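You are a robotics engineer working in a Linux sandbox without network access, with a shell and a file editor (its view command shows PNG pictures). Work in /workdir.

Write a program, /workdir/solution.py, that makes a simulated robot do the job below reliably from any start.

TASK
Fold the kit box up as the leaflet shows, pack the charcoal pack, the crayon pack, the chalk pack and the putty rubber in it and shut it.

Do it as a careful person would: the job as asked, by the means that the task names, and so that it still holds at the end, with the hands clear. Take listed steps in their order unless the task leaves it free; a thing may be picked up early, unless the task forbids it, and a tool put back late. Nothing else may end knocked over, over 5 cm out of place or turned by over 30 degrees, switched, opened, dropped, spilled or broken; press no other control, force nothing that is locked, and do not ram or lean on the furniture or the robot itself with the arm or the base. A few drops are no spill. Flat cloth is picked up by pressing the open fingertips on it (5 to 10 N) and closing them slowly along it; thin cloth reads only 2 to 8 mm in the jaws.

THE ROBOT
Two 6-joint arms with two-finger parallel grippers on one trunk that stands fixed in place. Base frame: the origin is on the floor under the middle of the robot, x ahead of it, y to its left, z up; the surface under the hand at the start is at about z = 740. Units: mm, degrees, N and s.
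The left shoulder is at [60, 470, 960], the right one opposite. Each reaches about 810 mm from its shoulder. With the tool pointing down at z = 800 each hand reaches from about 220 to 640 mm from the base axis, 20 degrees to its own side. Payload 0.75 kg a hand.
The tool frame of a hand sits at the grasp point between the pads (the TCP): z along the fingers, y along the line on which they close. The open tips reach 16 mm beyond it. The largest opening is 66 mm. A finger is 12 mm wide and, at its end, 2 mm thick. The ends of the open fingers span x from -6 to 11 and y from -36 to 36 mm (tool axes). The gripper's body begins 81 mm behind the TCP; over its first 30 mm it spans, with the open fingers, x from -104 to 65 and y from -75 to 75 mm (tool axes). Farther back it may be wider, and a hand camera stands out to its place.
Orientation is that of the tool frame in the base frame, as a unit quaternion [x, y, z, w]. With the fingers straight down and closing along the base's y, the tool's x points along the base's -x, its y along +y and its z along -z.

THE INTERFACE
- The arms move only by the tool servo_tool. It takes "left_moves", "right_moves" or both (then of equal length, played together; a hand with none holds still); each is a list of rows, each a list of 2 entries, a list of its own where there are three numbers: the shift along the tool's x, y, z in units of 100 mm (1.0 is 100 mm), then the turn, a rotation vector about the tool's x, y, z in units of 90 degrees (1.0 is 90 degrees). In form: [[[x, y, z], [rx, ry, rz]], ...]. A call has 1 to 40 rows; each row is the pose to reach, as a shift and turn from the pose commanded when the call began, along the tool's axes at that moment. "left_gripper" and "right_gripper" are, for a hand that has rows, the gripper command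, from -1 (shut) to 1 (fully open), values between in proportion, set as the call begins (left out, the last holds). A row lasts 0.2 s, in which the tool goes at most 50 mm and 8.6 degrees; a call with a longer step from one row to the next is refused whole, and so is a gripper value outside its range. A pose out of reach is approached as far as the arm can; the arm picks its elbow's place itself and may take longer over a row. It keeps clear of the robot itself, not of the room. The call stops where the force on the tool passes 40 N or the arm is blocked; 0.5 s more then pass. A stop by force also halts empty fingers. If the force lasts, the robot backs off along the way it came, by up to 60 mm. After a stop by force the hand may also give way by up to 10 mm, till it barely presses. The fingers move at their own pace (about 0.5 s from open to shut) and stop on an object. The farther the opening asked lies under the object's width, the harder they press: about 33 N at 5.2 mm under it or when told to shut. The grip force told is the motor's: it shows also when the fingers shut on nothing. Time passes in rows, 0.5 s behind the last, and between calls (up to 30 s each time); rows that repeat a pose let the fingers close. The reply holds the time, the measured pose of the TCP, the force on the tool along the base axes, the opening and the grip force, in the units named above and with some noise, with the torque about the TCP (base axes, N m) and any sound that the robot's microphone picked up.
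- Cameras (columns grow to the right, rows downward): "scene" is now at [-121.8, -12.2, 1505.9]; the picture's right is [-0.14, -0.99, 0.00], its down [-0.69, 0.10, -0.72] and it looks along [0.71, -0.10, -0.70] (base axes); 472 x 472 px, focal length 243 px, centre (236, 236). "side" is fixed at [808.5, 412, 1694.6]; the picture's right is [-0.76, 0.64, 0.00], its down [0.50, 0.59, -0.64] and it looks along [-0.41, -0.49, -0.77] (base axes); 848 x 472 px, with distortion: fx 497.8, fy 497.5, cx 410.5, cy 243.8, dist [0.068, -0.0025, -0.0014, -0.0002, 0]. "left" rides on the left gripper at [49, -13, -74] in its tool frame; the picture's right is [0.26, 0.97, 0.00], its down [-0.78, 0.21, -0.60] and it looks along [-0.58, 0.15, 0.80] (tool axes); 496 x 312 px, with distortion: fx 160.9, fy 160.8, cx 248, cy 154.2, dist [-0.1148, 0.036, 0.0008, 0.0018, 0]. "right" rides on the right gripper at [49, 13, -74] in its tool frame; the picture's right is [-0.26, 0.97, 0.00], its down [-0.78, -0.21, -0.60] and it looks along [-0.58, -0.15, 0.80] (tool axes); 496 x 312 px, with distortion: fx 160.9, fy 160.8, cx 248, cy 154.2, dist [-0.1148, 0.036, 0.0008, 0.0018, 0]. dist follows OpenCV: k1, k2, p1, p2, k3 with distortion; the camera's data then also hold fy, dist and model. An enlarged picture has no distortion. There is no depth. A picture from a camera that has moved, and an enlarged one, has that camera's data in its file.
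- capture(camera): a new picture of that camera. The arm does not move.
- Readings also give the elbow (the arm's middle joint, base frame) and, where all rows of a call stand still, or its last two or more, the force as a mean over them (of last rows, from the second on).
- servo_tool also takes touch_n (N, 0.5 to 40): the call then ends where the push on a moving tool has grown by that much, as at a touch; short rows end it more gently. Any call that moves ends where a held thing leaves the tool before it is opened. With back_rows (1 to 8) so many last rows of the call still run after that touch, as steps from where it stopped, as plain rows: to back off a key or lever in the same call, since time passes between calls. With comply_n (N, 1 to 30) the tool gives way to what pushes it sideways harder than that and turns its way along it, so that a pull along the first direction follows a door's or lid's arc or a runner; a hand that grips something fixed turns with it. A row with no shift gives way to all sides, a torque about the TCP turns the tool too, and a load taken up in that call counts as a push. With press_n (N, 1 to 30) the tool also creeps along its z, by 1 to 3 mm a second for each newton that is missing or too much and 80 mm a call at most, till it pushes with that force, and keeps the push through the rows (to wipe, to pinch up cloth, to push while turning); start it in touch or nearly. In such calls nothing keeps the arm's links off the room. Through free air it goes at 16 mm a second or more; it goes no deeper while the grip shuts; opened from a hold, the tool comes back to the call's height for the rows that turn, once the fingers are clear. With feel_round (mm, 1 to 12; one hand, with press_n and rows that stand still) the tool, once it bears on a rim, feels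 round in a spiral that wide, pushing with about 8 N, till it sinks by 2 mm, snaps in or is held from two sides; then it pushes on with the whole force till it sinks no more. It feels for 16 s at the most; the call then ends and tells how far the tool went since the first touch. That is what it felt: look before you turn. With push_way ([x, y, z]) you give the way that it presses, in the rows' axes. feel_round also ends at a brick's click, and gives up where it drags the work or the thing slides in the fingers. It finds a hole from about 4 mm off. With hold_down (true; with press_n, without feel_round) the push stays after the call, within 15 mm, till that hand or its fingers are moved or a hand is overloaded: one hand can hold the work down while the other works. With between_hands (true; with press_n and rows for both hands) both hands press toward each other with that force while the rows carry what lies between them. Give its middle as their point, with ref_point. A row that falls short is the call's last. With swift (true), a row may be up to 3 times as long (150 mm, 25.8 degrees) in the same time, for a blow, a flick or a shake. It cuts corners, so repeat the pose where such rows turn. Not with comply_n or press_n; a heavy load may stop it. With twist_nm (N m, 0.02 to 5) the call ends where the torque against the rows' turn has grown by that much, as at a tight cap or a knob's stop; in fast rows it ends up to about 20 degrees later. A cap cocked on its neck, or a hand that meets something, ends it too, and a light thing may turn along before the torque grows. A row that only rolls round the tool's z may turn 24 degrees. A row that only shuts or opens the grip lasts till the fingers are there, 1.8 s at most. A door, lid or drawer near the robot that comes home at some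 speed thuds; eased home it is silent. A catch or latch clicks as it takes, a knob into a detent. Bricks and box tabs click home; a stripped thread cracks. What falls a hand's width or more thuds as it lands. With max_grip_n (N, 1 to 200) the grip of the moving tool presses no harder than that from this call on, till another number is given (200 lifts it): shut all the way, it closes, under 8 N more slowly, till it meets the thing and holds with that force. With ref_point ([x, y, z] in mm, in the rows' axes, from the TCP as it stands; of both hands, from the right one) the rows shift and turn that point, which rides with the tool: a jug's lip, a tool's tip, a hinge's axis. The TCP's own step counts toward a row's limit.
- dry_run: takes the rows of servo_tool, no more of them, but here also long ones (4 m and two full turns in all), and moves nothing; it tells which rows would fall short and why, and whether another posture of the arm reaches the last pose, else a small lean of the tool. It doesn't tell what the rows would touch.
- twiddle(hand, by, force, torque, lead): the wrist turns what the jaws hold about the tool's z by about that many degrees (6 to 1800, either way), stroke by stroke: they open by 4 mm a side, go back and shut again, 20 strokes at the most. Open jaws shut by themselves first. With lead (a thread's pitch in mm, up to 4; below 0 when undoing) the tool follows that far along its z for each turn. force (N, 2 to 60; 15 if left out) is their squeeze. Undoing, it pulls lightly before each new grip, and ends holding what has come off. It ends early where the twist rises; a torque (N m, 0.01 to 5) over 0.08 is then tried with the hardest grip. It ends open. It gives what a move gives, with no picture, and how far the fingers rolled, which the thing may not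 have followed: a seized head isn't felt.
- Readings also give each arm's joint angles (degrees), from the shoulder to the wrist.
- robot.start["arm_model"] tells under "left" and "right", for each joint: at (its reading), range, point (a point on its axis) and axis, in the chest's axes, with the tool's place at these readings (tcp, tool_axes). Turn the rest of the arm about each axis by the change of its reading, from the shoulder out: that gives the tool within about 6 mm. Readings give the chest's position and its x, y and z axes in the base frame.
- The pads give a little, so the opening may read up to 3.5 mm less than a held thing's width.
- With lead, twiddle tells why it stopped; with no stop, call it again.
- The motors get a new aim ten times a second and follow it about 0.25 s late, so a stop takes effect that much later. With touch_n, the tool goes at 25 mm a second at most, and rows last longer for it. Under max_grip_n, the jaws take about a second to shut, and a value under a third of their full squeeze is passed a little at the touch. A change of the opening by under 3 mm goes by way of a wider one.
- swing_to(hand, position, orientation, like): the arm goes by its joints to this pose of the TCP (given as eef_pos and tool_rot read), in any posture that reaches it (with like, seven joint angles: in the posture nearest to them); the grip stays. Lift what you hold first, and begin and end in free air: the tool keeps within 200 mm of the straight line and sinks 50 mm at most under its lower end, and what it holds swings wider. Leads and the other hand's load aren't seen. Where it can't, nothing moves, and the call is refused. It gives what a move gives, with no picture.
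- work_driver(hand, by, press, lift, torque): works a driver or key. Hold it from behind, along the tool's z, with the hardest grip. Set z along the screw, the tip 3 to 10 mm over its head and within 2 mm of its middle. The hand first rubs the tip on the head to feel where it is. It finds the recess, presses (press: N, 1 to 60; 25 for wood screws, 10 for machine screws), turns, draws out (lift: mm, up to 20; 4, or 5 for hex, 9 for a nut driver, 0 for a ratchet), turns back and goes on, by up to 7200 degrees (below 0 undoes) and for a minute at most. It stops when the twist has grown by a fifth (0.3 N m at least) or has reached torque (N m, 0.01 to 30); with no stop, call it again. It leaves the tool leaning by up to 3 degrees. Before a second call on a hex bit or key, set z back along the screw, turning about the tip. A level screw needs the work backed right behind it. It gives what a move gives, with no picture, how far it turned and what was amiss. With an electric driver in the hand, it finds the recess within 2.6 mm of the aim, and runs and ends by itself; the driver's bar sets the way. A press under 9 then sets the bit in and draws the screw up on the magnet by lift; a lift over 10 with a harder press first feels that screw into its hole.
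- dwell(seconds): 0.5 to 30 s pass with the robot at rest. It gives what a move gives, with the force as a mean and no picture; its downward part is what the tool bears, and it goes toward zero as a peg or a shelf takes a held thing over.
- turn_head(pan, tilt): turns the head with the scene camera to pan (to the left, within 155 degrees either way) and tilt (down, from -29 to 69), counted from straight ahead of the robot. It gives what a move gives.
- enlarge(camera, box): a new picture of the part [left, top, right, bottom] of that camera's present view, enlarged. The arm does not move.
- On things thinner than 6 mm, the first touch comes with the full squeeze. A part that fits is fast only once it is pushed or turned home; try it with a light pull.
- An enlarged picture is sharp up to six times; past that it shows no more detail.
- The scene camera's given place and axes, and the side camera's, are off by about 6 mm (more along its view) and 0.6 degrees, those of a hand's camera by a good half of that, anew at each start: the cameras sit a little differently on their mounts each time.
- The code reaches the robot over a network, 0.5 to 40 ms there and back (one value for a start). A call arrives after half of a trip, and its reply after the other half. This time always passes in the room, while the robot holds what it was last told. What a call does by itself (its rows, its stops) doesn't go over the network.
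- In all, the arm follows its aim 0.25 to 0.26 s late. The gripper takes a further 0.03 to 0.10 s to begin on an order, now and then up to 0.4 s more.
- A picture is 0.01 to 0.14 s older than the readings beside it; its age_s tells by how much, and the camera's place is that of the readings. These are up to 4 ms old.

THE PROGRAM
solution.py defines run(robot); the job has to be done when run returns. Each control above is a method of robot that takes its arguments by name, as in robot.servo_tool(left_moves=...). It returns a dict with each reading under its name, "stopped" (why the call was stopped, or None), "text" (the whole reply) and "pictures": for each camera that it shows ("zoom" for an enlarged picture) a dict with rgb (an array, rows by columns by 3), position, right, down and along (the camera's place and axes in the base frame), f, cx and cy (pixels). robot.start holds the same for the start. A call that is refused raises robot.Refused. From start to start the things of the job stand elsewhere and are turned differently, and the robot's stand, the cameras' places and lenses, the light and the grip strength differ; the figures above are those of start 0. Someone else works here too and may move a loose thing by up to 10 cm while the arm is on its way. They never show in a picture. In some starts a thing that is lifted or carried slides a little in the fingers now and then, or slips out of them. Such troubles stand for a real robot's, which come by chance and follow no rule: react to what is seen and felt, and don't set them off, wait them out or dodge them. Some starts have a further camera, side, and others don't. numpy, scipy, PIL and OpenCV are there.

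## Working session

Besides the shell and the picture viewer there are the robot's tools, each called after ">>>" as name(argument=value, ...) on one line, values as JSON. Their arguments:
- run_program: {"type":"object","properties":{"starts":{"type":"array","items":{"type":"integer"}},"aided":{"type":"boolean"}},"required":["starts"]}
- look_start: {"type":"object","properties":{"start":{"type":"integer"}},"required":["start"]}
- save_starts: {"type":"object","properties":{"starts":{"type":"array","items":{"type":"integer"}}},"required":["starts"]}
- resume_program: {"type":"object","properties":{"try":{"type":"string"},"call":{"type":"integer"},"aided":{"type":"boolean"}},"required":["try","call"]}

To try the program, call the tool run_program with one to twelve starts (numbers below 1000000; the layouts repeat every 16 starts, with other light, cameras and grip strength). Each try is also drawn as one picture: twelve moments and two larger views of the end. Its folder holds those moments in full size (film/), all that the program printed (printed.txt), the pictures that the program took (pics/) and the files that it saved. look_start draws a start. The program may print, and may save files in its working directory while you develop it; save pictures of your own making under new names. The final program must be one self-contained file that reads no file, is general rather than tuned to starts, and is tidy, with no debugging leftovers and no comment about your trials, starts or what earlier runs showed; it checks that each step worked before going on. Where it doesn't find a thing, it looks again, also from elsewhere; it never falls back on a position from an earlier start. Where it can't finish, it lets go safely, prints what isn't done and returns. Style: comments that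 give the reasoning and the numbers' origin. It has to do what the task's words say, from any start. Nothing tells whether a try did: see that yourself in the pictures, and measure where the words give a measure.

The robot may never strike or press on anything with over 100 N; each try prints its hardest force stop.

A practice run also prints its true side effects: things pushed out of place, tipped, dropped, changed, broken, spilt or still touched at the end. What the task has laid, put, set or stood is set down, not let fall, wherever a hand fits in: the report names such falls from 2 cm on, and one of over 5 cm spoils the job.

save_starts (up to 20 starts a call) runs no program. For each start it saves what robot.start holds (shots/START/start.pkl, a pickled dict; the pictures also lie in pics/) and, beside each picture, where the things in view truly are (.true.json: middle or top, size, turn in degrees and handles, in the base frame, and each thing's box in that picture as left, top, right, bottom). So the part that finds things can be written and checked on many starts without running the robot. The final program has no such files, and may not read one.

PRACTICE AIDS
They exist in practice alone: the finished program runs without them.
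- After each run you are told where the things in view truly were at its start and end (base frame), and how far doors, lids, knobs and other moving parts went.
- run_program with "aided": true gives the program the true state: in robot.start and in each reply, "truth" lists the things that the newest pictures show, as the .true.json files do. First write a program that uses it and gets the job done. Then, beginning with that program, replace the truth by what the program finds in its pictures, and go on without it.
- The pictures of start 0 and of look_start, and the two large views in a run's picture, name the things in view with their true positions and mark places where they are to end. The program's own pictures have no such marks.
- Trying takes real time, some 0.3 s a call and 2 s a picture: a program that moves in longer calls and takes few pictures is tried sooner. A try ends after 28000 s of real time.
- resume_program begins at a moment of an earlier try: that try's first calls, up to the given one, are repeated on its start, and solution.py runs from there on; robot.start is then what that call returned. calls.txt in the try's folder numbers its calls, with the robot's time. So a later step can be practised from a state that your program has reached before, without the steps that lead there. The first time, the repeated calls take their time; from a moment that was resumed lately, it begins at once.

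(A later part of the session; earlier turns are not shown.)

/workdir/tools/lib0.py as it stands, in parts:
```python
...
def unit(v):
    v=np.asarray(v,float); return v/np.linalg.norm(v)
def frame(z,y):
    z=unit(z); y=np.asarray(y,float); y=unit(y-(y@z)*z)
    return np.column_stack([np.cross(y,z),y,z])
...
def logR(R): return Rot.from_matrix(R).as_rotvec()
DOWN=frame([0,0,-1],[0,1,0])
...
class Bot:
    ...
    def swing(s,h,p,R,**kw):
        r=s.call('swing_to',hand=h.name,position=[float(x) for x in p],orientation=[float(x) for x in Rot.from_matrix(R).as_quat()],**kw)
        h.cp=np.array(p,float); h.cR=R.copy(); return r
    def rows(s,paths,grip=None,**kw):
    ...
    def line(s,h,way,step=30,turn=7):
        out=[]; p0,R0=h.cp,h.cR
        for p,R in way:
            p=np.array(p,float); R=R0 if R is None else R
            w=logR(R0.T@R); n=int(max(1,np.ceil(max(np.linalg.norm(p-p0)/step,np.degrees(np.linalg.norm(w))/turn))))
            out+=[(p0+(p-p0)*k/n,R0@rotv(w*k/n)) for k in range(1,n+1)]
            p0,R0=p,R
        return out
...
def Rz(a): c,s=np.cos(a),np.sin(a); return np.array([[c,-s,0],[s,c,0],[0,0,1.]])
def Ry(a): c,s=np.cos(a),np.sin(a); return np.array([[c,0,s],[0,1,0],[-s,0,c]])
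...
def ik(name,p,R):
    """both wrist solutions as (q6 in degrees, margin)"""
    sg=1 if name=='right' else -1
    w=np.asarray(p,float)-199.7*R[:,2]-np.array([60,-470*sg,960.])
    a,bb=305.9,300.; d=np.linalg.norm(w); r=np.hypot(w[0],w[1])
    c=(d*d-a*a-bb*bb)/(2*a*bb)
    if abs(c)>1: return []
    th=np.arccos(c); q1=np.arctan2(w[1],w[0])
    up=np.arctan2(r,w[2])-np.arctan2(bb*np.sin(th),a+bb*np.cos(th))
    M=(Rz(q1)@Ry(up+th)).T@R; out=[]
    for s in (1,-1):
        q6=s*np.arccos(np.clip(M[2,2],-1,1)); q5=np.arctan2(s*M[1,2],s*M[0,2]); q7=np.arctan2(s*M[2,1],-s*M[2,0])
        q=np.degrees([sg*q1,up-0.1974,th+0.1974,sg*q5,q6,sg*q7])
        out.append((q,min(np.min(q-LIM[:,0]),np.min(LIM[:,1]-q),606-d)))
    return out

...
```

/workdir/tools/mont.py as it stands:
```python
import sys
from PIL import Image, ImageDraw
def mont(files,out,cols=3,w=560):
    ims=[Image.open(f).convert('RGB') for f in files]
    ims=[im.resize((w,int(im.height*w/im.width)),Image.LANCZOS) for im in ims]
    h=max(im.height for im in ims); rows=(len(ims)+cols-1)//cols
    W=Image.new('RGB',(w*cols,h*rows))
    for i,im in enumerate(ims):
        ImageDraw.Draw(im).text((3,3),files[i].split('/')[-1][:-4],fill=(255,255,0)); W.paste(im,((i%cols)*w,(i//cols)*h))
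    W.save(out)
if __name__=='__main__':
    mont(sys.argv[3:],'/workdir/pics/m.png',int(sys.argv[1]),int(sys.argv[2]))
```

>>> run_program(starts=[13], aided=true)

```text
start 13: the program ran to its end; ended at 31 s after 47 calls; force stops 0; side effects: kit box is still touched; picture: runs/005_start13/film.png
truly, at the start (base frame, mm): kit box middle [373.0, -8.0, 741.0], turned -167.0 degrees; charcoal pack middle [252.0, 289.0, 749.0], turned 139.0 degrees; kit box inside top [374.0, -10.0, 743.0], turned -167.0 degrees; crayon pack middle [540.0, 289.0, 748.0], turned -119.0 degrees; chalk pack middle [427.0, -540.0, 750.0], turned 140.0 degrees; putty rubber middle [222.0, -330.0, 749.0], turned -21.0 degrees; kit box front wall middle [344.0, 117.0, 741.0], turned to -0.0 degrees (shut 90.0, open 0.0); kit box wall top middle [337.0, 146.0, 741.0], turned to -0.0 degrees (shut 90.0, open 0.0); kit box inner wall middle [330.0, 175.0, 741.0], turned to 0.0 degrees (shut 90.0, open 0.0); kit box right front ear middle [224.0, 88.0, 741.0], turned to -0.0 degrees (shut 90.0, open 0.0); kit box left front ear middle [464.0, 144.0, 741.0], turned to -0.0 degrees (shut 90.0, open 0.0); kit box lid middle [431.0, -252.0, 741.0], turned to 0.0 degrees (shut 90.0, open 0.0); kit box right side middle [254.0, -36.0, 741.0], turned to 0.0 degrees (shut 90.0, open 0.0); kit box right lid wing middle [322.0, -282.0, 741.0], turned to 0.0 degrees (shut 90.0, open 0.0); kit box lid flap middle [459.0, -368.0, 741.0], turned to 0.0 degrees (shut 90.0, open 0.0); kit box left side middle [493.0, 20.0, 741.0], turned to 0.0 degrees (shut 90.0, open 0.0)
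truly, at the end (base frame, mm): kit box middle [367.0, -3.0, 741.0], turned -162.0 degrees; charcoal pack middle [252.0, 289.0, 749.0], turned 139.0 degrees; kit box inside top [367.0, -4.0, 743.0], turned -162.0 degrees; crayon pack middle [540.0, 289.0, 748.0], turned -119.0 degrees; chalk pack middle [427.0, -540.0, 750.0], turned 140.0 degrees; putty rubber middle [222.0, -330.0, 749.0], turned -21.0 degrees; kit box left side middle [484.0, 34.0, 741.0], turned to 0.0 degrees (shut 90.0, open 0.0); kit box back wall middle [406.0, -125.0, 741.0], turned to 0.0 degrees (shut 90.0, open 0.0); kit box left front ear middle [446.0, 156.0, 742.0], turned to 0.0 degrees (shut 90.0, open 0.0); kit box right side middle [249.0, -40.0, 742.0], turned to 0.0 degrees (shut 90.0, open 0.0); kit box right back ear middle [288.0, -162.0, 742.0], turned to 0.0 degrees (shut 90.0, open 0.0); kit box front wall middle [328.0, 119.0, 742.0], turned to 0.0 degrees (shut 90.0, open 0.0); kit box wall top middle [319.0, 148.0, 742.0], turned to -0.0 degrees (shut 90.0, open 0.0); kit box left back ear middle [523.0, -87.0, 742.0], turned to 0.1 degrees (shut 90.0, open 0.0); kit box inner wall middle [310.0, 176.0, 742.0], turned to -0.0 degrees (shut 90.0, open 0.0); kit box lid middle [443.0, -242.0, 742.0], turned to -0.0 degrees (shut 90.0, open 0.0)
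truly, parts that move: kit box front wall turns from 90 (shut) to 0 (open) degrees: -0 at the start, -0 to -0 on the way, 0 at the end; kit box wall top turns from 90 (shut) to 0 (open) degrees: -0 at the start, -0 to -0 on the way, -0 at the end; kit box inner wall turns from 90 (shut) to 0 (open) degrees: 0 at the start, 0 to 0 on the way, -0 at the end; kit box right front ear turns from 90 (shut) to 0 (open) degrees: -0 at the start, -0 to -0 on the way, -0 at the end; kit box left front ear turns from 90 (shut) to 0 (open) degrees: -0 at the start, -0 to -0 on the way, 0 at the end; kit box lid turns from 90 (shut) to 0 (open) degrees: 0 at the start, 0 to 0 on the way, -0 at the end; kit box right side turns from 90 (shut) to 0 (open) degrees: 0 at the start, 0 to 0 on the way, 0 at the end; kit box right lid wing turns from 90 (shut) to 0 (open) degrees: 0 at the start, 0 to 0 on the way, 0 at the end
 0.7  0.3 -0.1] F [ 3.  -1.   3.1] w 65.8
[19] low l cmd [494.2  78.5 771.6] err [-2.4  2.7 -5. ] rot [ 0.7  0.4 -0.2] F [0.2 0.5 3. ] w 65.8
[20] low l cmd [494.2  78.5 769.6] err [-3.5  3.2 -6.9] rot [ 0.8  0.6 -0.2] F [-7.4  3.8  3.5] w 65.8
[21] low l cmd [494.2  78.5 767.6] err [-3.2  2.9 -5.4] rot [ 0.8  0.6 -0.1] F [-4.4  3.9  5.6] w 65.6
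[22] low l cmd [494.2  78.5 765.6] err [-3.   2.9 -3.5] rot [ 0.8  0.6 -0.1] F [-11.    9.5   7.5] w 65.5
[23] low l cmd [494.2  78.5 763.6] err [-2.7  2.9 -1.6] rot [0.7 0.6 0. ] F [-12.6   8.9  10.7] w 65.2
[26] in l cmd [489.3  77.4 763.6] err [ 2.2  4.  -1.8] rot [0.2 0.4 0. ] F [ 6.   0.9 10.9] w 65.1
[-163.6  -50.3    0.4]
[27] in l cmd [484.5  76.3 763.6] err [ 6.3  5.  -2.3] rot [-0.  -0.4  0.3] F [11.7 -1.8  6.7] w 65.8
[-163.3  -50.3    0.3]
[28] in l cmd [479.6  75.2 763.6] err [ 9.9  6.1 -2.5] rot [-0.1 -1.   0.7] F [16.7 -6.3  3.2] w 65.8
[-162.2  -50.7    0.4]
[29] in l cmd [474.7  74.  763.6] err [12.   7.5 -2.4] rot [-0.3 -1.   1.1] F [17.7 -4.9  4.2] w 65.8
[-159.6  -51.7    0.5]
[30] in l cmd [469.9  72.9 763.6] err [12.8  9.1 -2.2] rot [-0.2 -1.   1.1] F [18.1 -5.2  4.3] w 65.8
[-155.8  -53.1    0.7]
[31] in l cmd [465.   71.8 763.6] err [14.9 10.1 -2.2] rot [-0.1 -0.9  1.2] F [17.9 -4.2  5.4] w 65.8
[-153.1  -53.7    0.7]
({}, [375.0, -6.0, 741.0], -167.0, 0)
[34] up l cmd [465.   71.8 767.6] err [13.2 10.  -6.1] rot [-0.  -0.8  1.3] F [15.7 -3.8  1.9] w 65.8
[-151.4  -54.1    0.7]
[35] up l cmd [464.5  71.7 771.6] err [ 9.8  8.8 -9.9] rot [ 0.3 -0.4  1.1] F [15.1 -4.2  1.1] w 65.8
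[-147.2  -53.8    0.7]
({}, [374.0, -5.0, 741.0], -166.0, 0)
[37] up l cmd [463.5  71.4 775.6] err [  8.6   9.4 -13.7] rot [ 0.5 -0.   1.2] F [14.9 -3.8 -1.3] w 65.8
[-145.   -54.7    0.6]
[38] up l cmd [462.1  71.1 779.6] err [  6.6  11.7 -17.4] rot [1.  0.4 1.3] F [15.6 -4.4 -3.1] w 65.8
[-142.   -57.7    0.7]
({}, [370.0, -4.0, 741.0], -164.0, 0)
[40] up l cmd [460.1  70.7 783.6] err [  6.1  13.9 -21.2] rot [1.3 0.8 1.5] F [16.3 -3.6 -6.6] w 65.8
[-139.9  -60.2    0.7]
[41] up l cmd [457.7  70.1 787.6] err [  6.1  15.3 -23.2] rot [1.3 1.  1.5] F [17.1 -3.8 -6.7] w 65.8
[-137.7  -61.5    2.6]
({}, [367.0, -3.0, 741.0], -163.0, 0)
[43] up l cmd [454.8  69.4 791.6] err [ -5.    7.8 -25.7] rot [1.7 1.7 0.1] F [10.7 -6.5 -5.3] w 65.8
[-121.7  -56.2    3.7]
[44] up l cmd [451.3  68.6 795.6] err [ -5.4   7.9 -26.1] rot [ 1.7  1.8 -0. ] F [ 9.9 -6.4 -5.6] w 65.8
[-117.7  -56.4    7.2]
({}, [367.0, -3.0, 741.0], -162.0, 0)
```

```bash
cd /workdir; head -22 runs/005_start13/printed.txt; python3 tools/mont.py 3 600 $(ls runs/005_start13/pics/*.png | grep -v 000_ | grep -v side)
```

```text
[(array([ 47.1,  36.8, 101.7,  36.8,  23. , -85.5]), np.float64(33.15216019864914)), (array([  47.1,   36.8,  101.7, -143.2,  -23. ,   94.5]), np.float64(31.772391471517977))]
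[6] low r cmd [368.3 -71.  769.9] err [-1.4  0.2 -4. ] rot [-0.6  0.4  0.3] F [2.1 2.6 4.9] w 0.1
[7] low r cmd [368.3 -71.  767.9] err [-1.1  0.5 -1.9] rot [-0.4  0.2  0.3] F [1.5 2.  3.6] w 0.1
[8] low r cmd [368.3 -71.  765.9] err [-0.8  0.8  0. ] rot [-0.2  0.1  0.3] F [1.6 0.2 6.3] w 0.1
[9] low r cmd [368.3 -71.  763.9] err [-0.6  1.   1.9] rot [-0.1  0.1  0.3] F [-1.  -1.7  9. ] w 0.1
[10] low r cmd [368.3 -71.  761.9] err [-0.3  1.3  3.8] rot [0.  0.  0.3] F [-0.5 -2.  10. ] w 0.1
[(array([ 31.4,  54.1,  65.9,  39.9,  55.7, -71.5]), np.float64(15.910810231418395)), (array([  31.4,   54.1,   65.9, -140.1,  -55.7,  108.5]), np.float64(15.910810231418395))]
[15] low l cmd [494.2  78.5 779.6] err [-1.6  3.1 -8.9] rot [ 1.   0.6 -0.2] F [ 4.9 -3.4  1.5] w 65.8
[16] low l cmd [494.2  78.5 777.6] err [-2.5  3.1 -8.2] rot [ 1.   0.6 -0.2] F [ 1.3 -0.3  1.9] w 65.8
[17] low l cmd [494.2  78.5 775.6] err [-2.2  2.6 -6.2] rot [ 0.8  0.5 -0.1] F [ 2.8 -1.   1.4] w 65.8
[18] low l cmd [494.2  78.5 773.6] err [-2.3  2.4 -5.4] rot [ 0.7  0.3 -0.1] F [ 3.  -1.   3.1] w 65.8
[19] low l cmd [494.2  78.5 771.6] err [-2.4  2.7 -5. ] rot [ 0.7  0.4 -0.2] F [0.2 0.5 3. ] w 65.8
[20] low l cmd [494.2  78.5 769.6] err [-3.5  3.2 -6.9] rot [ 0.8  0.6 -0.2] F [-7.4  3.8  3.5] w 65.8
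[21] low l cmd [494.2  78.5 767.6] err [-3.2  2.9 -5.4] rot [ 0.8  0.6 -0.1] F [-4.4  3.9  5.6] w 65.6
[22] low l cmd [494.2  78.5 765.6] err [-3.   2.9 -3.5] rot [ 0.8  0.6 -0.1] F [-11.    9.5   7.5] w 65.5
[23] low l cmd [494.2  78.5 763.6] err [-2.7  2.9 -1.6] rot [0.7 0.6 0. ] F [-12.6   8.9  10.7] w 65.2
[26] in l cmd [489.3  77.4 763.6] err [ 2.2  4.  -1.8] rot [0.2 0.4 0. ] F [ 6.   0.9 10.9] w 65.1
[-163.6  -50.3    0.4]
[27] in l cmd [484.5  76.3 763.6] err [ 6.3  5.  -2.3] rot [-0.  -0.4  0.3] F [11.7 -1.8  6.7] w 65.8
[-163.3  -50.3    0.3]
[28] in l cmd [479.6  75.2 763.6] err [ 9.9  6.1 -2.5] rot [-0.1 -1.   0.7] F [16.7 -6.3  3.2] w 65.8
[-162.2  -50.7    0.4]
```

View /workdir/pics/m.png

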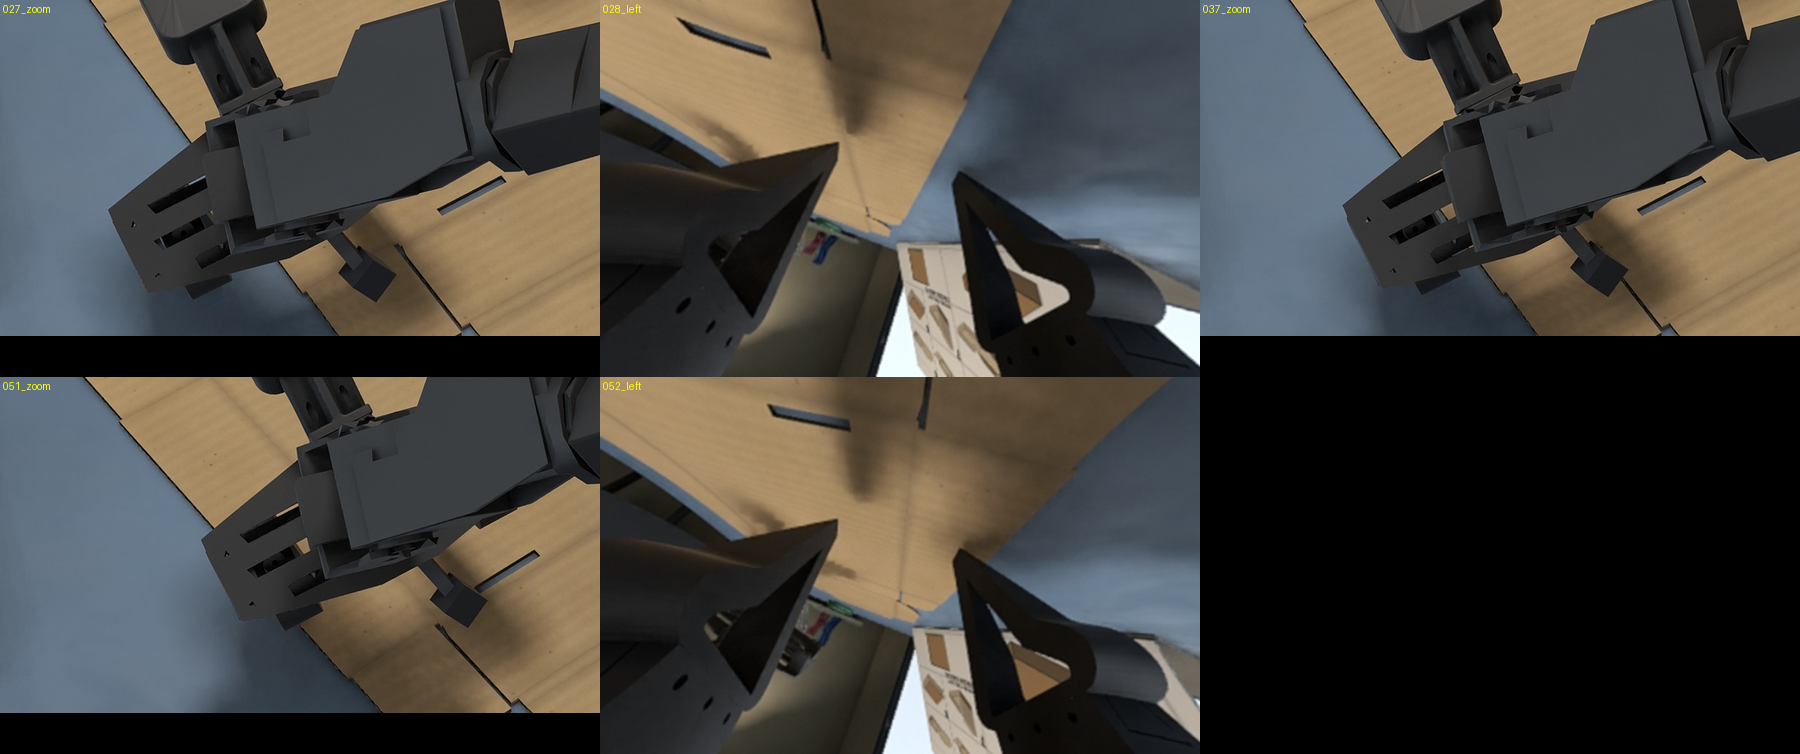

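```bash
cd /workdir; cat >> tools/lib0.py <<'EOF'
def fk(name,q):
    sg=1 if name=='right' else -1
    q=np.radians(q); A=Rz(sg*q[0]); p=np.array([60,-470*sg,960.])
    B=A@Ry(q[1]); p=p+B@np.array([60,0,300.])*305.9/305.94
    C=B@Ry(q[2]); p=p+C[:,2]*300
    R=C@Rz(sg*q[3])@Ry(q[4])@Rz(sg*q[5])
    return p+199.7*R[:,2],R
def jac(name,q):
    p,R=fk(name,q); J=np.zeros((6,6))
    for i in range(6):
        d=np.zeros(6); d[i]=1e-3; p2,R2=fk(name,q+d)
        J[:3,i]=(p2-p)/np.radians(1e-3); J[3:,i]=logR(R2@R.T)/np.radians(1e-3)
    return J
def q6(h): return np.delete(h.q,2)
def iknear(name,p,R,q0):
    s=ik(name,p,R)
    return min(s,key=lambda a:np.abs(a[0]-q0).sum())[0] if s else None
EOF
cat > tools/e3.py <<'EOF'
def run(robot):
    b=Bot(robot); L,R=b.L,b.R; rng=np.random.default_rng(1); log=[]
    b.swing(L,[350,400,950],DOWN); b.swing(R,[350,-400,950],DOWN)
    for k in range(12):
        qs={}
        for h,sg in ((L,1),(R,-1)):
            while True:
                p=np.array([rng.uniform(330,500),sg*rng.uniform(120,450),rng.uniform(850,900)])
                z=unit([rng.uniform(-.3,.8),-sg*rng.uniform(-.3,.8),-1]); a=rng.uniform(-1.5,1.5)
                Rr=frame(z,[np.sin(a),np.cos(a),0]); s=ik(h.name,p,Rr)
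                if s and s[0][1]>20 and s[0][0][4]>25 and abs(s[0][0][3])<70: break
            b.swing(h,p,Rr,like=np.insert(s[0][0],2,0).tolist()); qs[h]=s[0][0]
        for j in range(8):
            paths={}; qc={}
            for h in (L,R):
                d=rng.choice([-1,1],6)*np.array([3,2.5,2.5,5,5,6]) if j%2==0 else -h.d*rng.choice([0.3,1])
                h.d=d; qc[h]=qs[h]+d
                paths[h]=b.line(h,[fk(h.name,qc[h])],step=[25,8][k%2],turn=[5,2][k%2])
            r=b.rows(paths)
            for h in (L,R): log.append(dict(h=h.name,k=k,j=j,qc=qc[h],q=q6(h),p=h.p,R=h.R,F=h.F,M=r[h.name+'_moment'],stop=r['stopped']))
    pickle.dump((log,robot.start['arm_model']),open('log.pkl','wb'))
EOF
cat tools/lib0.py tools/e3.py > solution.py
```

```text
(no output)
```

>>> run_program(starts=[13,4])

```text
start 13: the program ran to its end; ended at 231 s after 122 calls; force stops 0; side effects: none; picture: runs/006_start13/film.png
truly, at the start (base frame, mm): kit box middle [373.0, -8.0, 741.0], turned -167.0 degrees; charcoal pack middle [252.0, 289.0, 749.0], turned 139.0 degrees; kit box inside top [374.0, -10.0, 743.0], turned -167.0 degrees; crayon pack middle [540.0, 289.0, 748.0], turned -119.0 degrees; chalk pack middle [427.0, -540.0, 750.0], turned 140.0 degrees; putty rubber middle [222.0, -330.0, 749.0], turned -21.0 degrees; kit box front wall middle [344.0, 117.0, 741.0], turned to -0.0 degrees (shut 90.0, open 0.0); kit box wall top middle [337.0, 146.0, 741.0], turned to -0.0 degrees (shut 90.0, open 0.0); kit box inner wall middle [330.0, 175.0, 741.0], turned to 0.0 degrees (shut 90.0, open 0.0); kit box right front ear middle [224.0, 88.0, 741.0], turned to -0.0 degrees (shut 90.0, open 0.0); kit box left front ear middle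 [464.0, 144.0, 741.0], turned to -0.0 degrees (shut 90.0, open 0.0); kit box lid middle [431.0, -252.0, 741.0], turned to 0.0 degrees (shut 90.0, open 0.0); kit box right side middle [254.0, -36.0, 741.0], turned to 0.0 degrees (shut 90.0, open 0.0); kit box right lid wing middle [322.0, -282.0, 741.0], turned to 0.0 degrees (shut 90.0, open 0.0); kit box lid flap middle [459.0, -368.0, 741.0], turned to 0.0 degrees (shut 90.0, open 0.0); kit box left side middle [493.0, 20.0, 741.0], turned to 0.0 degrees (shut 90.0, open 0.0)
truly, at the end (base frame, mm): kit box middle [373.0, -8.0, 741.0], turned -167.0 degrees; charcoal pack middle [252.0, 289.0, 749.0], turned 139.0 degrees; kit box inside top [374.0, -10.0, 743.0], turned -167.0 degrees; crayon pack middle [540.0, 289.0, 748.0], turned -119.0 degrees; chalk pack middle [427.0, -540.0, 750.0], turned 140.0 degrees; putty rubber middle [222.0, -330.0, 749.0], turned -21.0 degrees; kit box left front ear middle [464.0, 144.0, 741.0], turned to -0.0 degrees (shut 90.0, open 0.0); kit box back wall middle [403.0, -133.0, 741.0], turned to -0.0 degrees (shut 90.0, open 0.0); kit box right back ear middle [283.0, -160.0, 741.0], turned to 0.0 degrees (shut 90.0, open 0.0); kit box right side middle [254.0, -36.0, 741.0], turned to 0.0 degrees (shut 90.0, open 0.0); kit box left side middle [493.0, 20.0, 741.0], turned to 0.0 degrees (shut 90.0, open 0.0); kit box front wall middle [344.0, 117.0, 741.0], turned to -0.0 degrees (shut 90.0, open 0.0); kit box wall top middle [337.0, 146.0, 741.0], turned to -0.0 degrees (shut 90.0, open 0.0); kit box inner wall middle [330.0, 175.0, 741.0], turned to 0.0 degrees (shut 90.0, open 0.0); kit box lid middle [431.0, -252.0, 741.0], turned to 0.0 degrees (shut 90.0, open 0.0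); kit box left back ear middle [522.0, -104.0, 741.0], turned to 0.0 degrees (shut 90.0, open 0.0)
truly, parts that move: kit box front wall turns from 90 (shut) to 0 (open) degrees: -0 at the start, -0 to -0 on the way, -0 at the end; kit box wall top turns from 90 (shut) to 0 (open) degrees: -0 at the start, -0 to -0 on the way, -0 at the end; kit box inner wall turns from 90 (shut) to 0 (open) degrees: 0 at the start, 0 to 0 on the way, 0 at the end; kit box right front ear turns from 90 (shut) to 0 (open) degrees: -0 at the start, -0 to -0 on the way, -0 at the end; kit box left front ear turns from 90 (shut) to 0 (open) degrees: -0 at the start, -0 to -0 on the way, -0 at the end; kit box lid turns from 90 (shut) to 0 (open) degrees: 0 at the start, 0 to 0 on the way, 0 at the end; kit box right side turns from 90 (shut) to 0 (open) degrees: 0 at the start, 0 to 0 on the way, 0 at the end; kit box right lid wing turns from 90 (shut) to 0 (open) degrees: 0 at the start, 0 to 0 on the way, 0 at the end

start 4: the program ran to its end; ended at 231 s after 122 calls; force stops 0; side effects: none; picture: runs/006_start4/film.png
truly, at the start (base frame, mm): kit box middle [412.0, 35.0, 741.0], turned -165.0 degrees; charcoal pack middle [512.0, 430.0, 749.0], turned -65.0 degrees; kit box inside top [413.0, 33.0, 743.0], turned -165.0 degrees; crayon pack middle [650.0, 365.0, 748.0], turned 138.0 degrees; chalk pack middle [631.0, -557.0, 750.0], turned 45.0 degrees; putty rubber middle [500.0, -499.0, 749.0], turned 42.0 degrees; kit box front wall middle [378.0, 158.0, 741.0], turned to -0.0 degrees (shut 90.0, open 0.0); kit box wall top middle [370.0, 187.0, 741.0], turned to -0.0 degrees (shut 90.0, open 0.0); kit box right lid wing middle [371.0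, -241.0, 741.0], turned to 0.0 degrees (shut 90.0, open 0.0); kit box right back ear middle [328.0, -121.0, 741.0], turned to 0.0 degrees (shut 90.0, open 0.0); kit box inner wall middle [362.0, 215.0, 741.0], turned to 0.0 degrees (shut 90.0, open 0.0); kit box lid middle [479.0, -207.0, 741.0], turned to 0.0 degrees (shut 90.0, open 0.0); kit box left front ear middle [497.0, 190.0, 741.0], turned to -0.0 degrees (shut 90.0, open 0.0); kit box back wall middle [447.0, -89.0, 741.0], turned to -0.0 degrees (shut 90.0, open 0.0); kit box right front ear middle [260.0, 125.0, 741.0], turned to -0.0 degrees (shut 90.0, open 0.0); kit box left side middle [531.0, 68.0, 741.0], turned to 0.0 degrees (shut 90.0, open 0.0)
truly, at the end (base frame, mm): kit box middle [412.0, 35.0, 741.0], turned -165.0 degrees; charcoal pack middle [512.0, 430.0, 749.0], turned -65.0 degrees; kit box inside top [413.0, 33.0, 743.0], turned -165.0 degrees; crayon pack middle [650.0, 365.0, 748.0], turned 138.0 degrees; chalk pack middle [631.0, -557.0, 750.0], turned 45.0 degrees; putty rubber middle [500.0, -499.0, 749.0], turned 42.0 degrees; kit box right back ear middle [328.0, -121.0, 741.0], turned to 0.0 degrees (shut 90.0, open 0.0); kit box left front ear middle [497.0, 190.0, 741.0], turned to -0.0 degrees (shut 90.0, open 0.0); kit box back wall middle [447.0, -89.0, 741.0], turned to -0.0 degrees (shut 90.0, open 0.0); kit box left side middle [531.0, 68.0, 741.0], turned to 0.0 degrees (shut 90.0, open 0.0); kit box right side middle [294.0, 2.0, 741.0], turned to 0.0 degrees (shut 90.0, open 0.0); kit box front wall middle [378.0, 158.0, 741.0], turned to -0.0 degrees (shut 90.0, open 0.0); kit box right lid wing middle [371.0, -241.0, 741.0], turned to 0.0 degrees (shut 90.0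, open 0.0); kit box wall top middle [370.0, 187.0, 741.0], turned to -0.0 degrees (shut 90.0, open 0.0); kit box inner wall middle [362.0, 215.0, 741.0], turned to 0.0 degrees (shut 90.0, open 0.0); kit box lid middle [479.0, -207.0, 741.0], turned to 0.0 degrees (shut 90.0, open 0.0)
truly, parts that move: kit box front wall turns from 90 (shut) to 0 (open) degrees: -0 at the start, -0 to -0 on the way, -0 at the end; kit box wall top turns from 90 (shut) to 0 (open) degrees: -0 at the start, -0 to -0 on the way, -0 at the end; kit box right lid wing turns from 90 (shut) to 0 (open) degrees: 0 at the start, 0 to 0 on the way, 0 at the end; kit box right back ear turns from 90 (shut) to 0 (open) degrees: 0 at the start, 0 to 0 on the way, 0 at the end; kit box inner wall turns from 90 (shut) to 0 (open) degrees: 0 at the start, 0 to 0 on the way, 0 at the end; kit box lid turns from 90 (shut) to 0 (open) degrees: 0 at the start, 0 to 0 on the way, 0 at the end; kit box left front ear turns from 90 (shut) to 0 (open) degrees: -0 at the start, -0 to -0 on the way, -0 at the end; kit box back wall turns from 90 (shut) to 0 (open) degrees: -0 at the start, -0 to -0 on the way, -0 at the end
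```

```bash
cd /workdir; cat > tools/fitj.py <<'EOF'
exec(open('tools/lib0.py').read())
np.set_printoptions(precision=3)
def grav(name,q):
    # moment arms (m) of unit weights at elbow, wrist, tcp-ish, and tool x offset, about each joint
    sg=1 if name=='right' else -1
    def pts(q):
        q=np.radians(q); A=Rz(sg*q[0]); B=A@Ry(q[1]); e=B@np.array([60,0,300.]); C=B@Ry(q[2]); w=e+300*C[:,2]
        R=C@Rz(sg*q[3])@Ry(q[4])@Rz(sg*q[5])
        return np.array([e[2],w[2],(w+100*R[:,2])[2],100*R[2,0]])/1000
    G=np.zeros((6,4))
    for i in range(6):
        d=np.zeros(6); d[i]=1e-3; G[i]=-(pts(q+d)-pts(q))/np.radians(1e-3)
    return G
for run in ('006_start13','006_start4'):
  log,am=pickle.load(open(f'runs/{run}/log.pkl','rb'))
  for n in ('left','right'):
    D=[d for d in log if d['h']==n]; print(run,n, 'fk err',np.std([fk(n,d['q'])[0]-d['p'] for d in D],0),np.mean([fk(n,d['q'])[0]-d['p'] for d in D],0))
    for i in range(6):
        X=[];Y=[];T=[];Xs=[]
        for a,d in zip(D,D[1:]):
            q=iknear(n,d['p'],d['R'],d['q']); q=d['q']
            G=grav(n,q)[i]; J=jac(n,q); tau=(J[:3].T@d['F']/1000+J[3:].T@np.array(d['M']))[i]
            T.append((q[i]-d['qc'][i],tau,*G))
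            if a['k']!=d['k']: continue
            dq=d['q'][i]-a['q'][i]
            if abs(dq)<0.3: continue
            s=np.sign(dq); g={0:0,1:G[2],2:G[2],3:G[2],4:G[2],5:G[3]}[i]
            X.append([1,g,s,s*abs(g),s*(d['k']%2-.5)]); Y.append(q[i]-d['qc'][i])
        X=np.array(X);Y=np.array(Y); c=np.linalg.lstsq(X,Y,rcond=None)[0]
        T=np.array(T); A=np.c_[T[:,0],T[:,2:],np.ones(len(T))]; c2=np.linalg.lstsq(A,T[:,1],rcond=None)[0]
        print(' j',i,len(Y),'b,g,f,fg,speed',c,'rms',np.std(Y-X@c).round(3),'| tau=',c2,np.std(T[:,1]-A@c2).round(2))
EOF
python3 tools/fitj.py
```

```text
006_start13 left fk err [0.24  0.269 0.237] [ 0.296 -0.173 -0.177]
 j 0 79 b,g,f,fg,speed [-0.044 -0.    -0.151  0.     0.003] rms 0.143 | tau= [0.663 0.    0.    0.    0.    0.064] 0.58
 j 1 76 b,g,f,fg,speed [-0.007  3.009 -0.193 -1.948 -0.01 ] rms 0.218 | tau= [  0.72  -47.557  38.059  -3.265   0.148  -6.891] 0.87
 j 2 77 b,g,f,fg,speed [ 0.036  0.867 -0.652  0.896  0.106] rms 0.289 | tau= [ 3.083 -0.    11.721 -4.774  1.479 -2.125] 1.37
 j 3 81 b,g,f,fg,speed [ 0.037  5.064 -0.083 -1.822  0.156] rms 0.235 | tau= [ 0.194 -0.     0.     1.178 -0.549 -0.021] 0.28
 j 4 80 b,g,f,fg,speed [ 0.017  1.673 -0.287 -0.482  0.024] rms 0.24 | tau= [ 0.682  0.     0.     1.394 -0.868 -0.082] 1.17
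 j 5 79 b,g,f,fg,speed [-0.129 -1.577 -0.112 -2.334 -0.024] rms 0.321 | tau= [ 0.035 -0.     0.     0.     0.12   0.004] 0.04
006_start13 right fk err [0.239 0.281 0.274] [ 0.318  0.214 -0.069]
 j 0 78 b,g,f,fg,speed [ 0.011  0.    -0.123  0.     0.034] rms 0.131 | tau= [0.356 0.    0.    0.    0.    0.024] 0.53
 j 1 81 b,g,f,fg,speed [ 0.278  2.325 -0.258 -1.719  0.041] rms 0.183 | tau= [  0.762 -29.071  -3.035  29.602  -7.218  -7.137] 0.81
 j 2 81 b,g,f,fg,speed [-0.427  2.661 -0.651  1.039  0.083] rms 0.263 | tau= [ 3.346 -0.     7.937 -3.771 -2.986 -1.669] 1.36
 j 3 80 b,g,f,fg,speed [-0.015  3.837 -0.183 -0.009  0.053] rms 0.242 | tau= [ 0.133  0.     0.     1.14   0.028 -0.002] 0.28
 j 4 82 b,g,f,fg,speed [ 0.046  0.677 -0.298  2.245  0.132] rms 0.237 | tau= [ 1.024  0.    -0.     7.657 -0.899 -0.124] 1.15
 j 5 81 b,g,f,fg,speed [-0.012  1.302 -0.185  0.68   0.005] rms 0.31 | tau= [-0.01  -0.     0.     0.    -0.031  0.001] 0.04
006_start4 left fk err [0.259 0.272 0.326] [ 0.308 -0.161 -0.151]
 j 0 76 b,g,f,fg,speed [ 0.007  0.    -0.194  0.    -0.014] rms 0.08 | tau= [ 1.193  0.     0.     0.     0.    -0.023] 0.5
 j 1 74 b,g,f,fg,speed [ 0.001  2.929 -0.321 -1.517  0.071] rms 0.12 | tau= [  0.724 -40.774  29.533  -0.114   0.592  -5.872] 0.83
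 j 2 76 b,g,f,fg,speed [-0.09   1.279 -0.289 -0.436 -0.028] rms 0.153 | tau= [  4.397   0.    -19.27    0.185  -2.174   3.563] 0.95
 j 3 80 b,g,f,fg,speed [ 0.001  6.315 -0.188  1.005  0.048] rms 0.246 | tau= [ 0.045  0.     0.     0.737 -0.263 -0.015] 0.26
 j 4 78 b,g,f,fg,speed [ 0.032  1.246 -0.316 -1.907  0.062] rms 0.185 | tau= [ 0.775 -0.    -0.     0.811 -0.741 -0.111] 1.14
 j 5 80 b,g,f,fg,speed [-0.04  -0.151 -0.085 -3.757  0.13 ] rms 0.262 | tau= [-0.     0.     0.     0.     0.048 -0.002] 0.04
006_start4 right fk err [0.256 0.248 0.273] [ 0.305  0.157 -0.126]
 j 0 79 b,g,f,fg,speed [-0.003  0.    -0.169  0.    -0.002] rms 0.102 | tau= [0.498 0.    0.    0.    0.    0.014] 0.51
 j 1 79 b,g,f,fg,speed [-0.152  3.41  -0.298 -1.779 -0.006] rms 0.113 | tau= [  0.773 -32.367  -1.904  29.207  -7.93   -6.978] 0.89
 j 2 81 b,g,f,fg,speed [ 0.14   0.334 -0.643  0.729  0.027] rms 0.132 | tau= [ 4.458  0.    -1.361 -6.021  0.019  0.978] 0.84
 j 3 77 b,g,f,fg,speed [-0.004  4.362 -0.122 -1.707  0.094] rms 0.188 | tau= [ 0.198  0.     0.     1.235 -0.389 -0.017] 0.32
 j 4 78 b,g,f,fg,speed [ 0.059  2.802 -0.269  0.354 -0.036] rms 0.167 | tau= [ 1.209  0.     0.     5.912 -0.975 -0.169] 1.16
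 j 5 80 b,g,f,fg,speed [-0.084 -1.754 -0.172 -0.458  0.046] rms 0.205 | tau= [0.022 0.    0.    0.    0.15  0.   ] 0.05
```

```bash
cd /workdir; cat > /tmp/a.py <<'EOF'
exec(open('tools/lib0.py').read())
np.set_printoptions(precision=2)
log,am=pickle.load(open(f'runs/006_start13/log.pkl','rb'))
D=[d for d in log if d['h']=='left']
for a,d in list(zip(D,D[1:]))[:24]:
    q=iknear('left',d['p'],d['R'],d['q'])
    print(d['k'],'dq',(d['qc']-a['qc']).round(1),'e',(d['q']-d['qc']).round(1),'ikdiff',q-d['q'])
for n in am:
    m=am[n]; p,R=fk(n,np.delete(m['at'],2)); print(p-[0,0,960]-m['tcp'], R.T-np.array(m['tool_axes']))
EOF
python3 /tmp/a.py
```

```text
0 dq [ -6.   5.  -5.  10.  10. -12.] e [ 0.1  0.5  0.5 -0.3 -0.1  0.2] ikdiff [ 0.02 -0.22  0.34 -0.   -0.24 -0.01]
0 dq [0. 0. 0. 0. 0. 0.] e [ 0.1  0.5  0.5 -0.3 -0.1  0.2] ikdiff [-0.03 -0.19  0.27  0.09 -0.19 -0.07]
0 dq [ 3.9 -3.2  3.2 -6.5 -6.5  7.8] e [-0.1  2.7 -0.5 -0.3  0.4 -0.2] ikdiff [ 0.03 -0.09  0.1  -0.01 -0.11  0.05]
0 dq [-3.9  3.2 -3.2  6.5 -3.5  4.2] e [ 0.1  0.6  0.1 -0.6  0.8 -0.2] ikdiff [ 0.01 -0.06  0.17  0.05 -0.1   0.06]
0 dq [  6.  -5.   5. -10.  10. -12.] e [-0.4  2.6 -0.1  0.1 -0.4  0.1] ikdiff [ 0.06 -0.16  0.14 -0.03 -0.1   0.08]
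0 dq [-6.  0. -5. 10.  0. 12.] e [ 0.1  2.3  1.1 -0.3  0.2 -0.5] ikdiff [-0.01 -0.15  0.25 -0.03 -0.22 -0.01]
0 dq [  6.   5.   5. -10. -10. -12.] e [-0.3  0.2  0.2  0.   0.3  0.2] ikdiff [ 0.02 -0.16  0.17  0.03 -0.17 -0.02]
1 dq [-24.7 -17.9  36.1   3.9  -9.  -91.8] e [ 0.3 -0.1 -0.2  0.1  0.   0.4] ikdiff [ 0.   -0.03  0.15  0.11 -0.04  0.06]
1 dq [ 6. -5. -5. 10. 10. 12.] e [-0.3  1.9  0.6 -0.3 -0.5 -0.4] ikdiff [ 0.06 -0.15  0.19  0.09 -0.06  0.11]
1 dq [ -6.   0.   0.   0.   0. -12.] e [ 0.1  1.8  0.3 -0.4 -0.3  0.1] ikdiff [-0.03 -0.04  0.11  0.04  0.01 -0.04]
1 dq [ 3.9  3.2  3.2 -6.5 -6.5  7.8] e [-0.2  0.2 -0.1  0.2  0.2 -0.6] ikdiff [-0.05 -0.12  0.13  0.15 -0.14 -0.05]
1 dq [ 2.1  1.8 -3.2  6.5 -3.5  4.2] e [-0.2  0.2  0.5 -0.4  0.2 -0.3] ikdiff [ 0.04 -0.12  0.18  0.08 -0.04 -0.08]
1 dq [ -6.  -5.   5. -10.  10. -12.] e [ 0.5  2.  -0.5 -0.  -0.6  0.6] ikdiff [ 0.02 -0.08  0.09 -0.01 -0.05 -0.01]
1 dq [  0.   0.   0.  10. -10.   0.] e [ 0.   1.7  0.  -0.3  0.   0. ] ikdiff [ 0.05 -0.06  0.05 -0.03  0.01  0.14]
1 dq [  6.   5.  -5. -10.  10.  12.] e [ 0.  -0.1  0.8  0.1 -0.5 -0.1] ikdiff [-0.03 -0.07  0.1   0.1  -0.04  0.07]
2 dq [ 49.   20.3 -42.  -50.    5.8 127. ] e [ 0.2  0.5  0.1  0.2  0.2 -0.3] ikdiff [ 0.07 -0.1   0.22 -0.08 -0.09  0.08]
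2 dq [ 3.9 -3.2  3.2  6.5 -6.5 -7.8] e [-0.3  2.6  0.2 -0.1  0.2  0. ] ikdiff [-0.02 -0.17  0.18 -0.03 -0.13  0.05]
2 dq [-3.9 -1.8  1.8 -6.5  6.5  7.8] e [-0.1  3.1 -0.6  0.3 -0.  -0.6] ikdiff [-0.01 -0.18  0.26 -0.04 -0.2   0.07]
2 dq [ 3.9  3.2 -3.2  6.5 -6.5 -7.8] e [-0.1  0.1  1.2 -0.1 -0.   0.3] ikdiff [-0.07 -0.1   0.11  0.05 -0.1  -0.02]
2 dq [-3.9  1.8  3.2 -6.5 -3.5  7.8] e [ 0.1 -0.1  0.7  0.3 -0.1 -0.1] ikdiff [ 0.04 -0.1   0.16 -0.01 -0.15  0.11]
2 dq [ 3.9 -3.2 -3.2  6.5  6.5 -7.8] e [-0.2  2.6  1.1 -0.2 -0.4  0.3] ikdiff [ 0.04 -0.11  0.09 -0.09  0.02  0.08]
2 dq [ 2.1 -1.8 -1.8 -6.5 -6.5 -4.2] e [-0.2  2.3  1.1  0.4  0.4 -0.2] ikdiff [-0.05 -0.13  0.1   0.01 -0.12  0.03]
2 dq [-6.  5.  5. 10. 10. 12.] e [ 0.   0.1  0.   0.  -0.2 -0.6] ikdiff [ 0.02 -0.1   0.04 -0.04  0.02  0.11]
3 dq [ -39.8  -23.3   33.2   49.7  -43.3 -136.4] e [-0.3  0.3  0.7  0.2 -0.3 -0.7] ikdiff [-0.   -0.09  0.19  0.1  -0.11 -0.03]
[ 0.2  -0.36 -0.09] [[ 0.  0.  0.]
 [ 0. -0. -0.]
 [-0. -0. -0.]]
[ 0.27  0.23 -0.04] [[-0. -0.  0.]
 [-0. -0. -0.]
 [-0. -0. -0.]]
```

```bash
cd /workdir; sed -i 's/a,bb=305.9,300\./a,bb=305.85,300./; s/0\.1974/0.19595/g; s/np.array(\[60,0,300.\])\*305.9\/305.94/np.array([59.55,0,300.])/' tools/lib0.py; cat > /tmp/a.py <<'EOF'
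src=open('tools/fitj.py').read().split('for run in')[0]; exec(src)
rows={i:[] for i in range(6)}
for ri,run in enumerate(('006_start13','006_start4')):
  log,am=pickle.load(open(f'runs/{run}/log.pkl','rb'))
  for ni,n in enumerate(('left','right')):
    D=[d for d in log if d['h']==n]
    print(np.mean([iknear(n,d['p'],d['R'],d['q'])-d['q'] for d in D],0))
    for a,d in zip(D,D[1:]):
        if a['k']!=d['k']: continue
        q=iknear(n,d['p'],d['R'],d['q']); G=grav(n,q)
        # the logged command was made with the 60 mm offset
        qc=d['qc']+np.array([0,0.083,-0.083,0,0,0])
        for i in range(6):
            dq=d['q'][i]-a['q'][i]
            if abs(dq)>0.3: rows[i].append((q[i]-qc[i],np.sign(dq),*G[i],ri*2+ni,abs(dq),d['k']%2))
for i in range(6):
    A=np.array(rows[i]); e,s,G,grp=A[:,0],A[:,1],A[:,2:6],A[:,6]
    F={0:np.zeros((len(e),0)),1:np.c_[G[:,0],G[:,1],G[:,2]-G[:,1]],2:np.c_[G[:,1],G[:,2]-G[:,1]],3:G[:,2:4],4:G[:,2:4],5:G[:,3:4]}[i]
    g=np.abs(G[:,2])
    X=np.c_[F,s,s*g] if i in(1,2) else np.c_[F,s]
    c=np.linalg.lstsq(X,e,rcond=None)[0]; r=e-X@c
    print(i,c,'rms',r.std().round(3),'by group',[(r[grp==k].std().round(2),(r*s)[grp==k].mean().round(2),r[grp==k].mean().round(2)) for k in range(4)],'slow/fast',r[A[:,8]==1].std().round(2),r[A[:,8]==0].std().round(2))
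EOF
python3 /tmp/a.py | sed 's/np.float64//g'
```

```text
[-0.    -0.014  0.029  0.003 -0.048  0.039]
[-0.001  0.002  0.016 -0.016 -0.034  0.061]
[ 0.012  0.001  0.011 -0.035 -0.023  0.076]
[ 0.011 -0.003  0.013 -0.04  -0.036  0.081]
0 [-0.156] rms 0.125 by group [((0.15), (0.01), (-0.05)), ((0.14), (0.03), (0.01)), ((0.09), (-0.04), (0.02)), ((0.1), (-0.01), (0.01))] slow/fast 0.13 0.12
1 [ 0.323  2.686  1.459 -0.284 -1.696] rms 0.169 by group [((0.21), (-0.0), (-0.01)), ((0.19), (0.03), (0.02)), ((0.12), (0.03), (-0.02)), ((0.12), (-0.05), (0.01))] slow/fast 0.16 0.18
2 [ 1.35   1.067 -0.544  0.518] rms 0.23 by group [((0.3), (-0.01), (0.03)), ((0.28), (0.01), (-0.0)), ((0.16), (0.03), (-0.01)), ((0.14), (-0.03), (-0.02))] slow/fast 0.19 0.26
3 [ 4.327 -0.181 -0.17 ] rms 0.249 by group [((0.27), (0.03), (0.04)), ((0.24), (-0.03), (-0.04)), ((0.26), (-0.01), (-0.05)), ((0.22), (0.01), (-0.05))] slow/fast 0.28 0.22
4 [ 2.143  0.175 -0.286] rms 0.229 by group [((0.25), (-0.02), (-0.02)), ((0.26), (0.03), (0.02)), ((0.2), (-0.03), (0.01)), ((0.19), (0.02), (0.04))] slow/fast 0.22 0.23
5 [-0.484 -0.18 ] rms 0.306 by group [((0.34), (0.01), (-0.09)), ((0.33), (0.02), (0.06)), ((0.28), (-0.02), (0.04)), ((0.24), (-0.01), (-0.01))] slow/fast 0.33 0.28
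```

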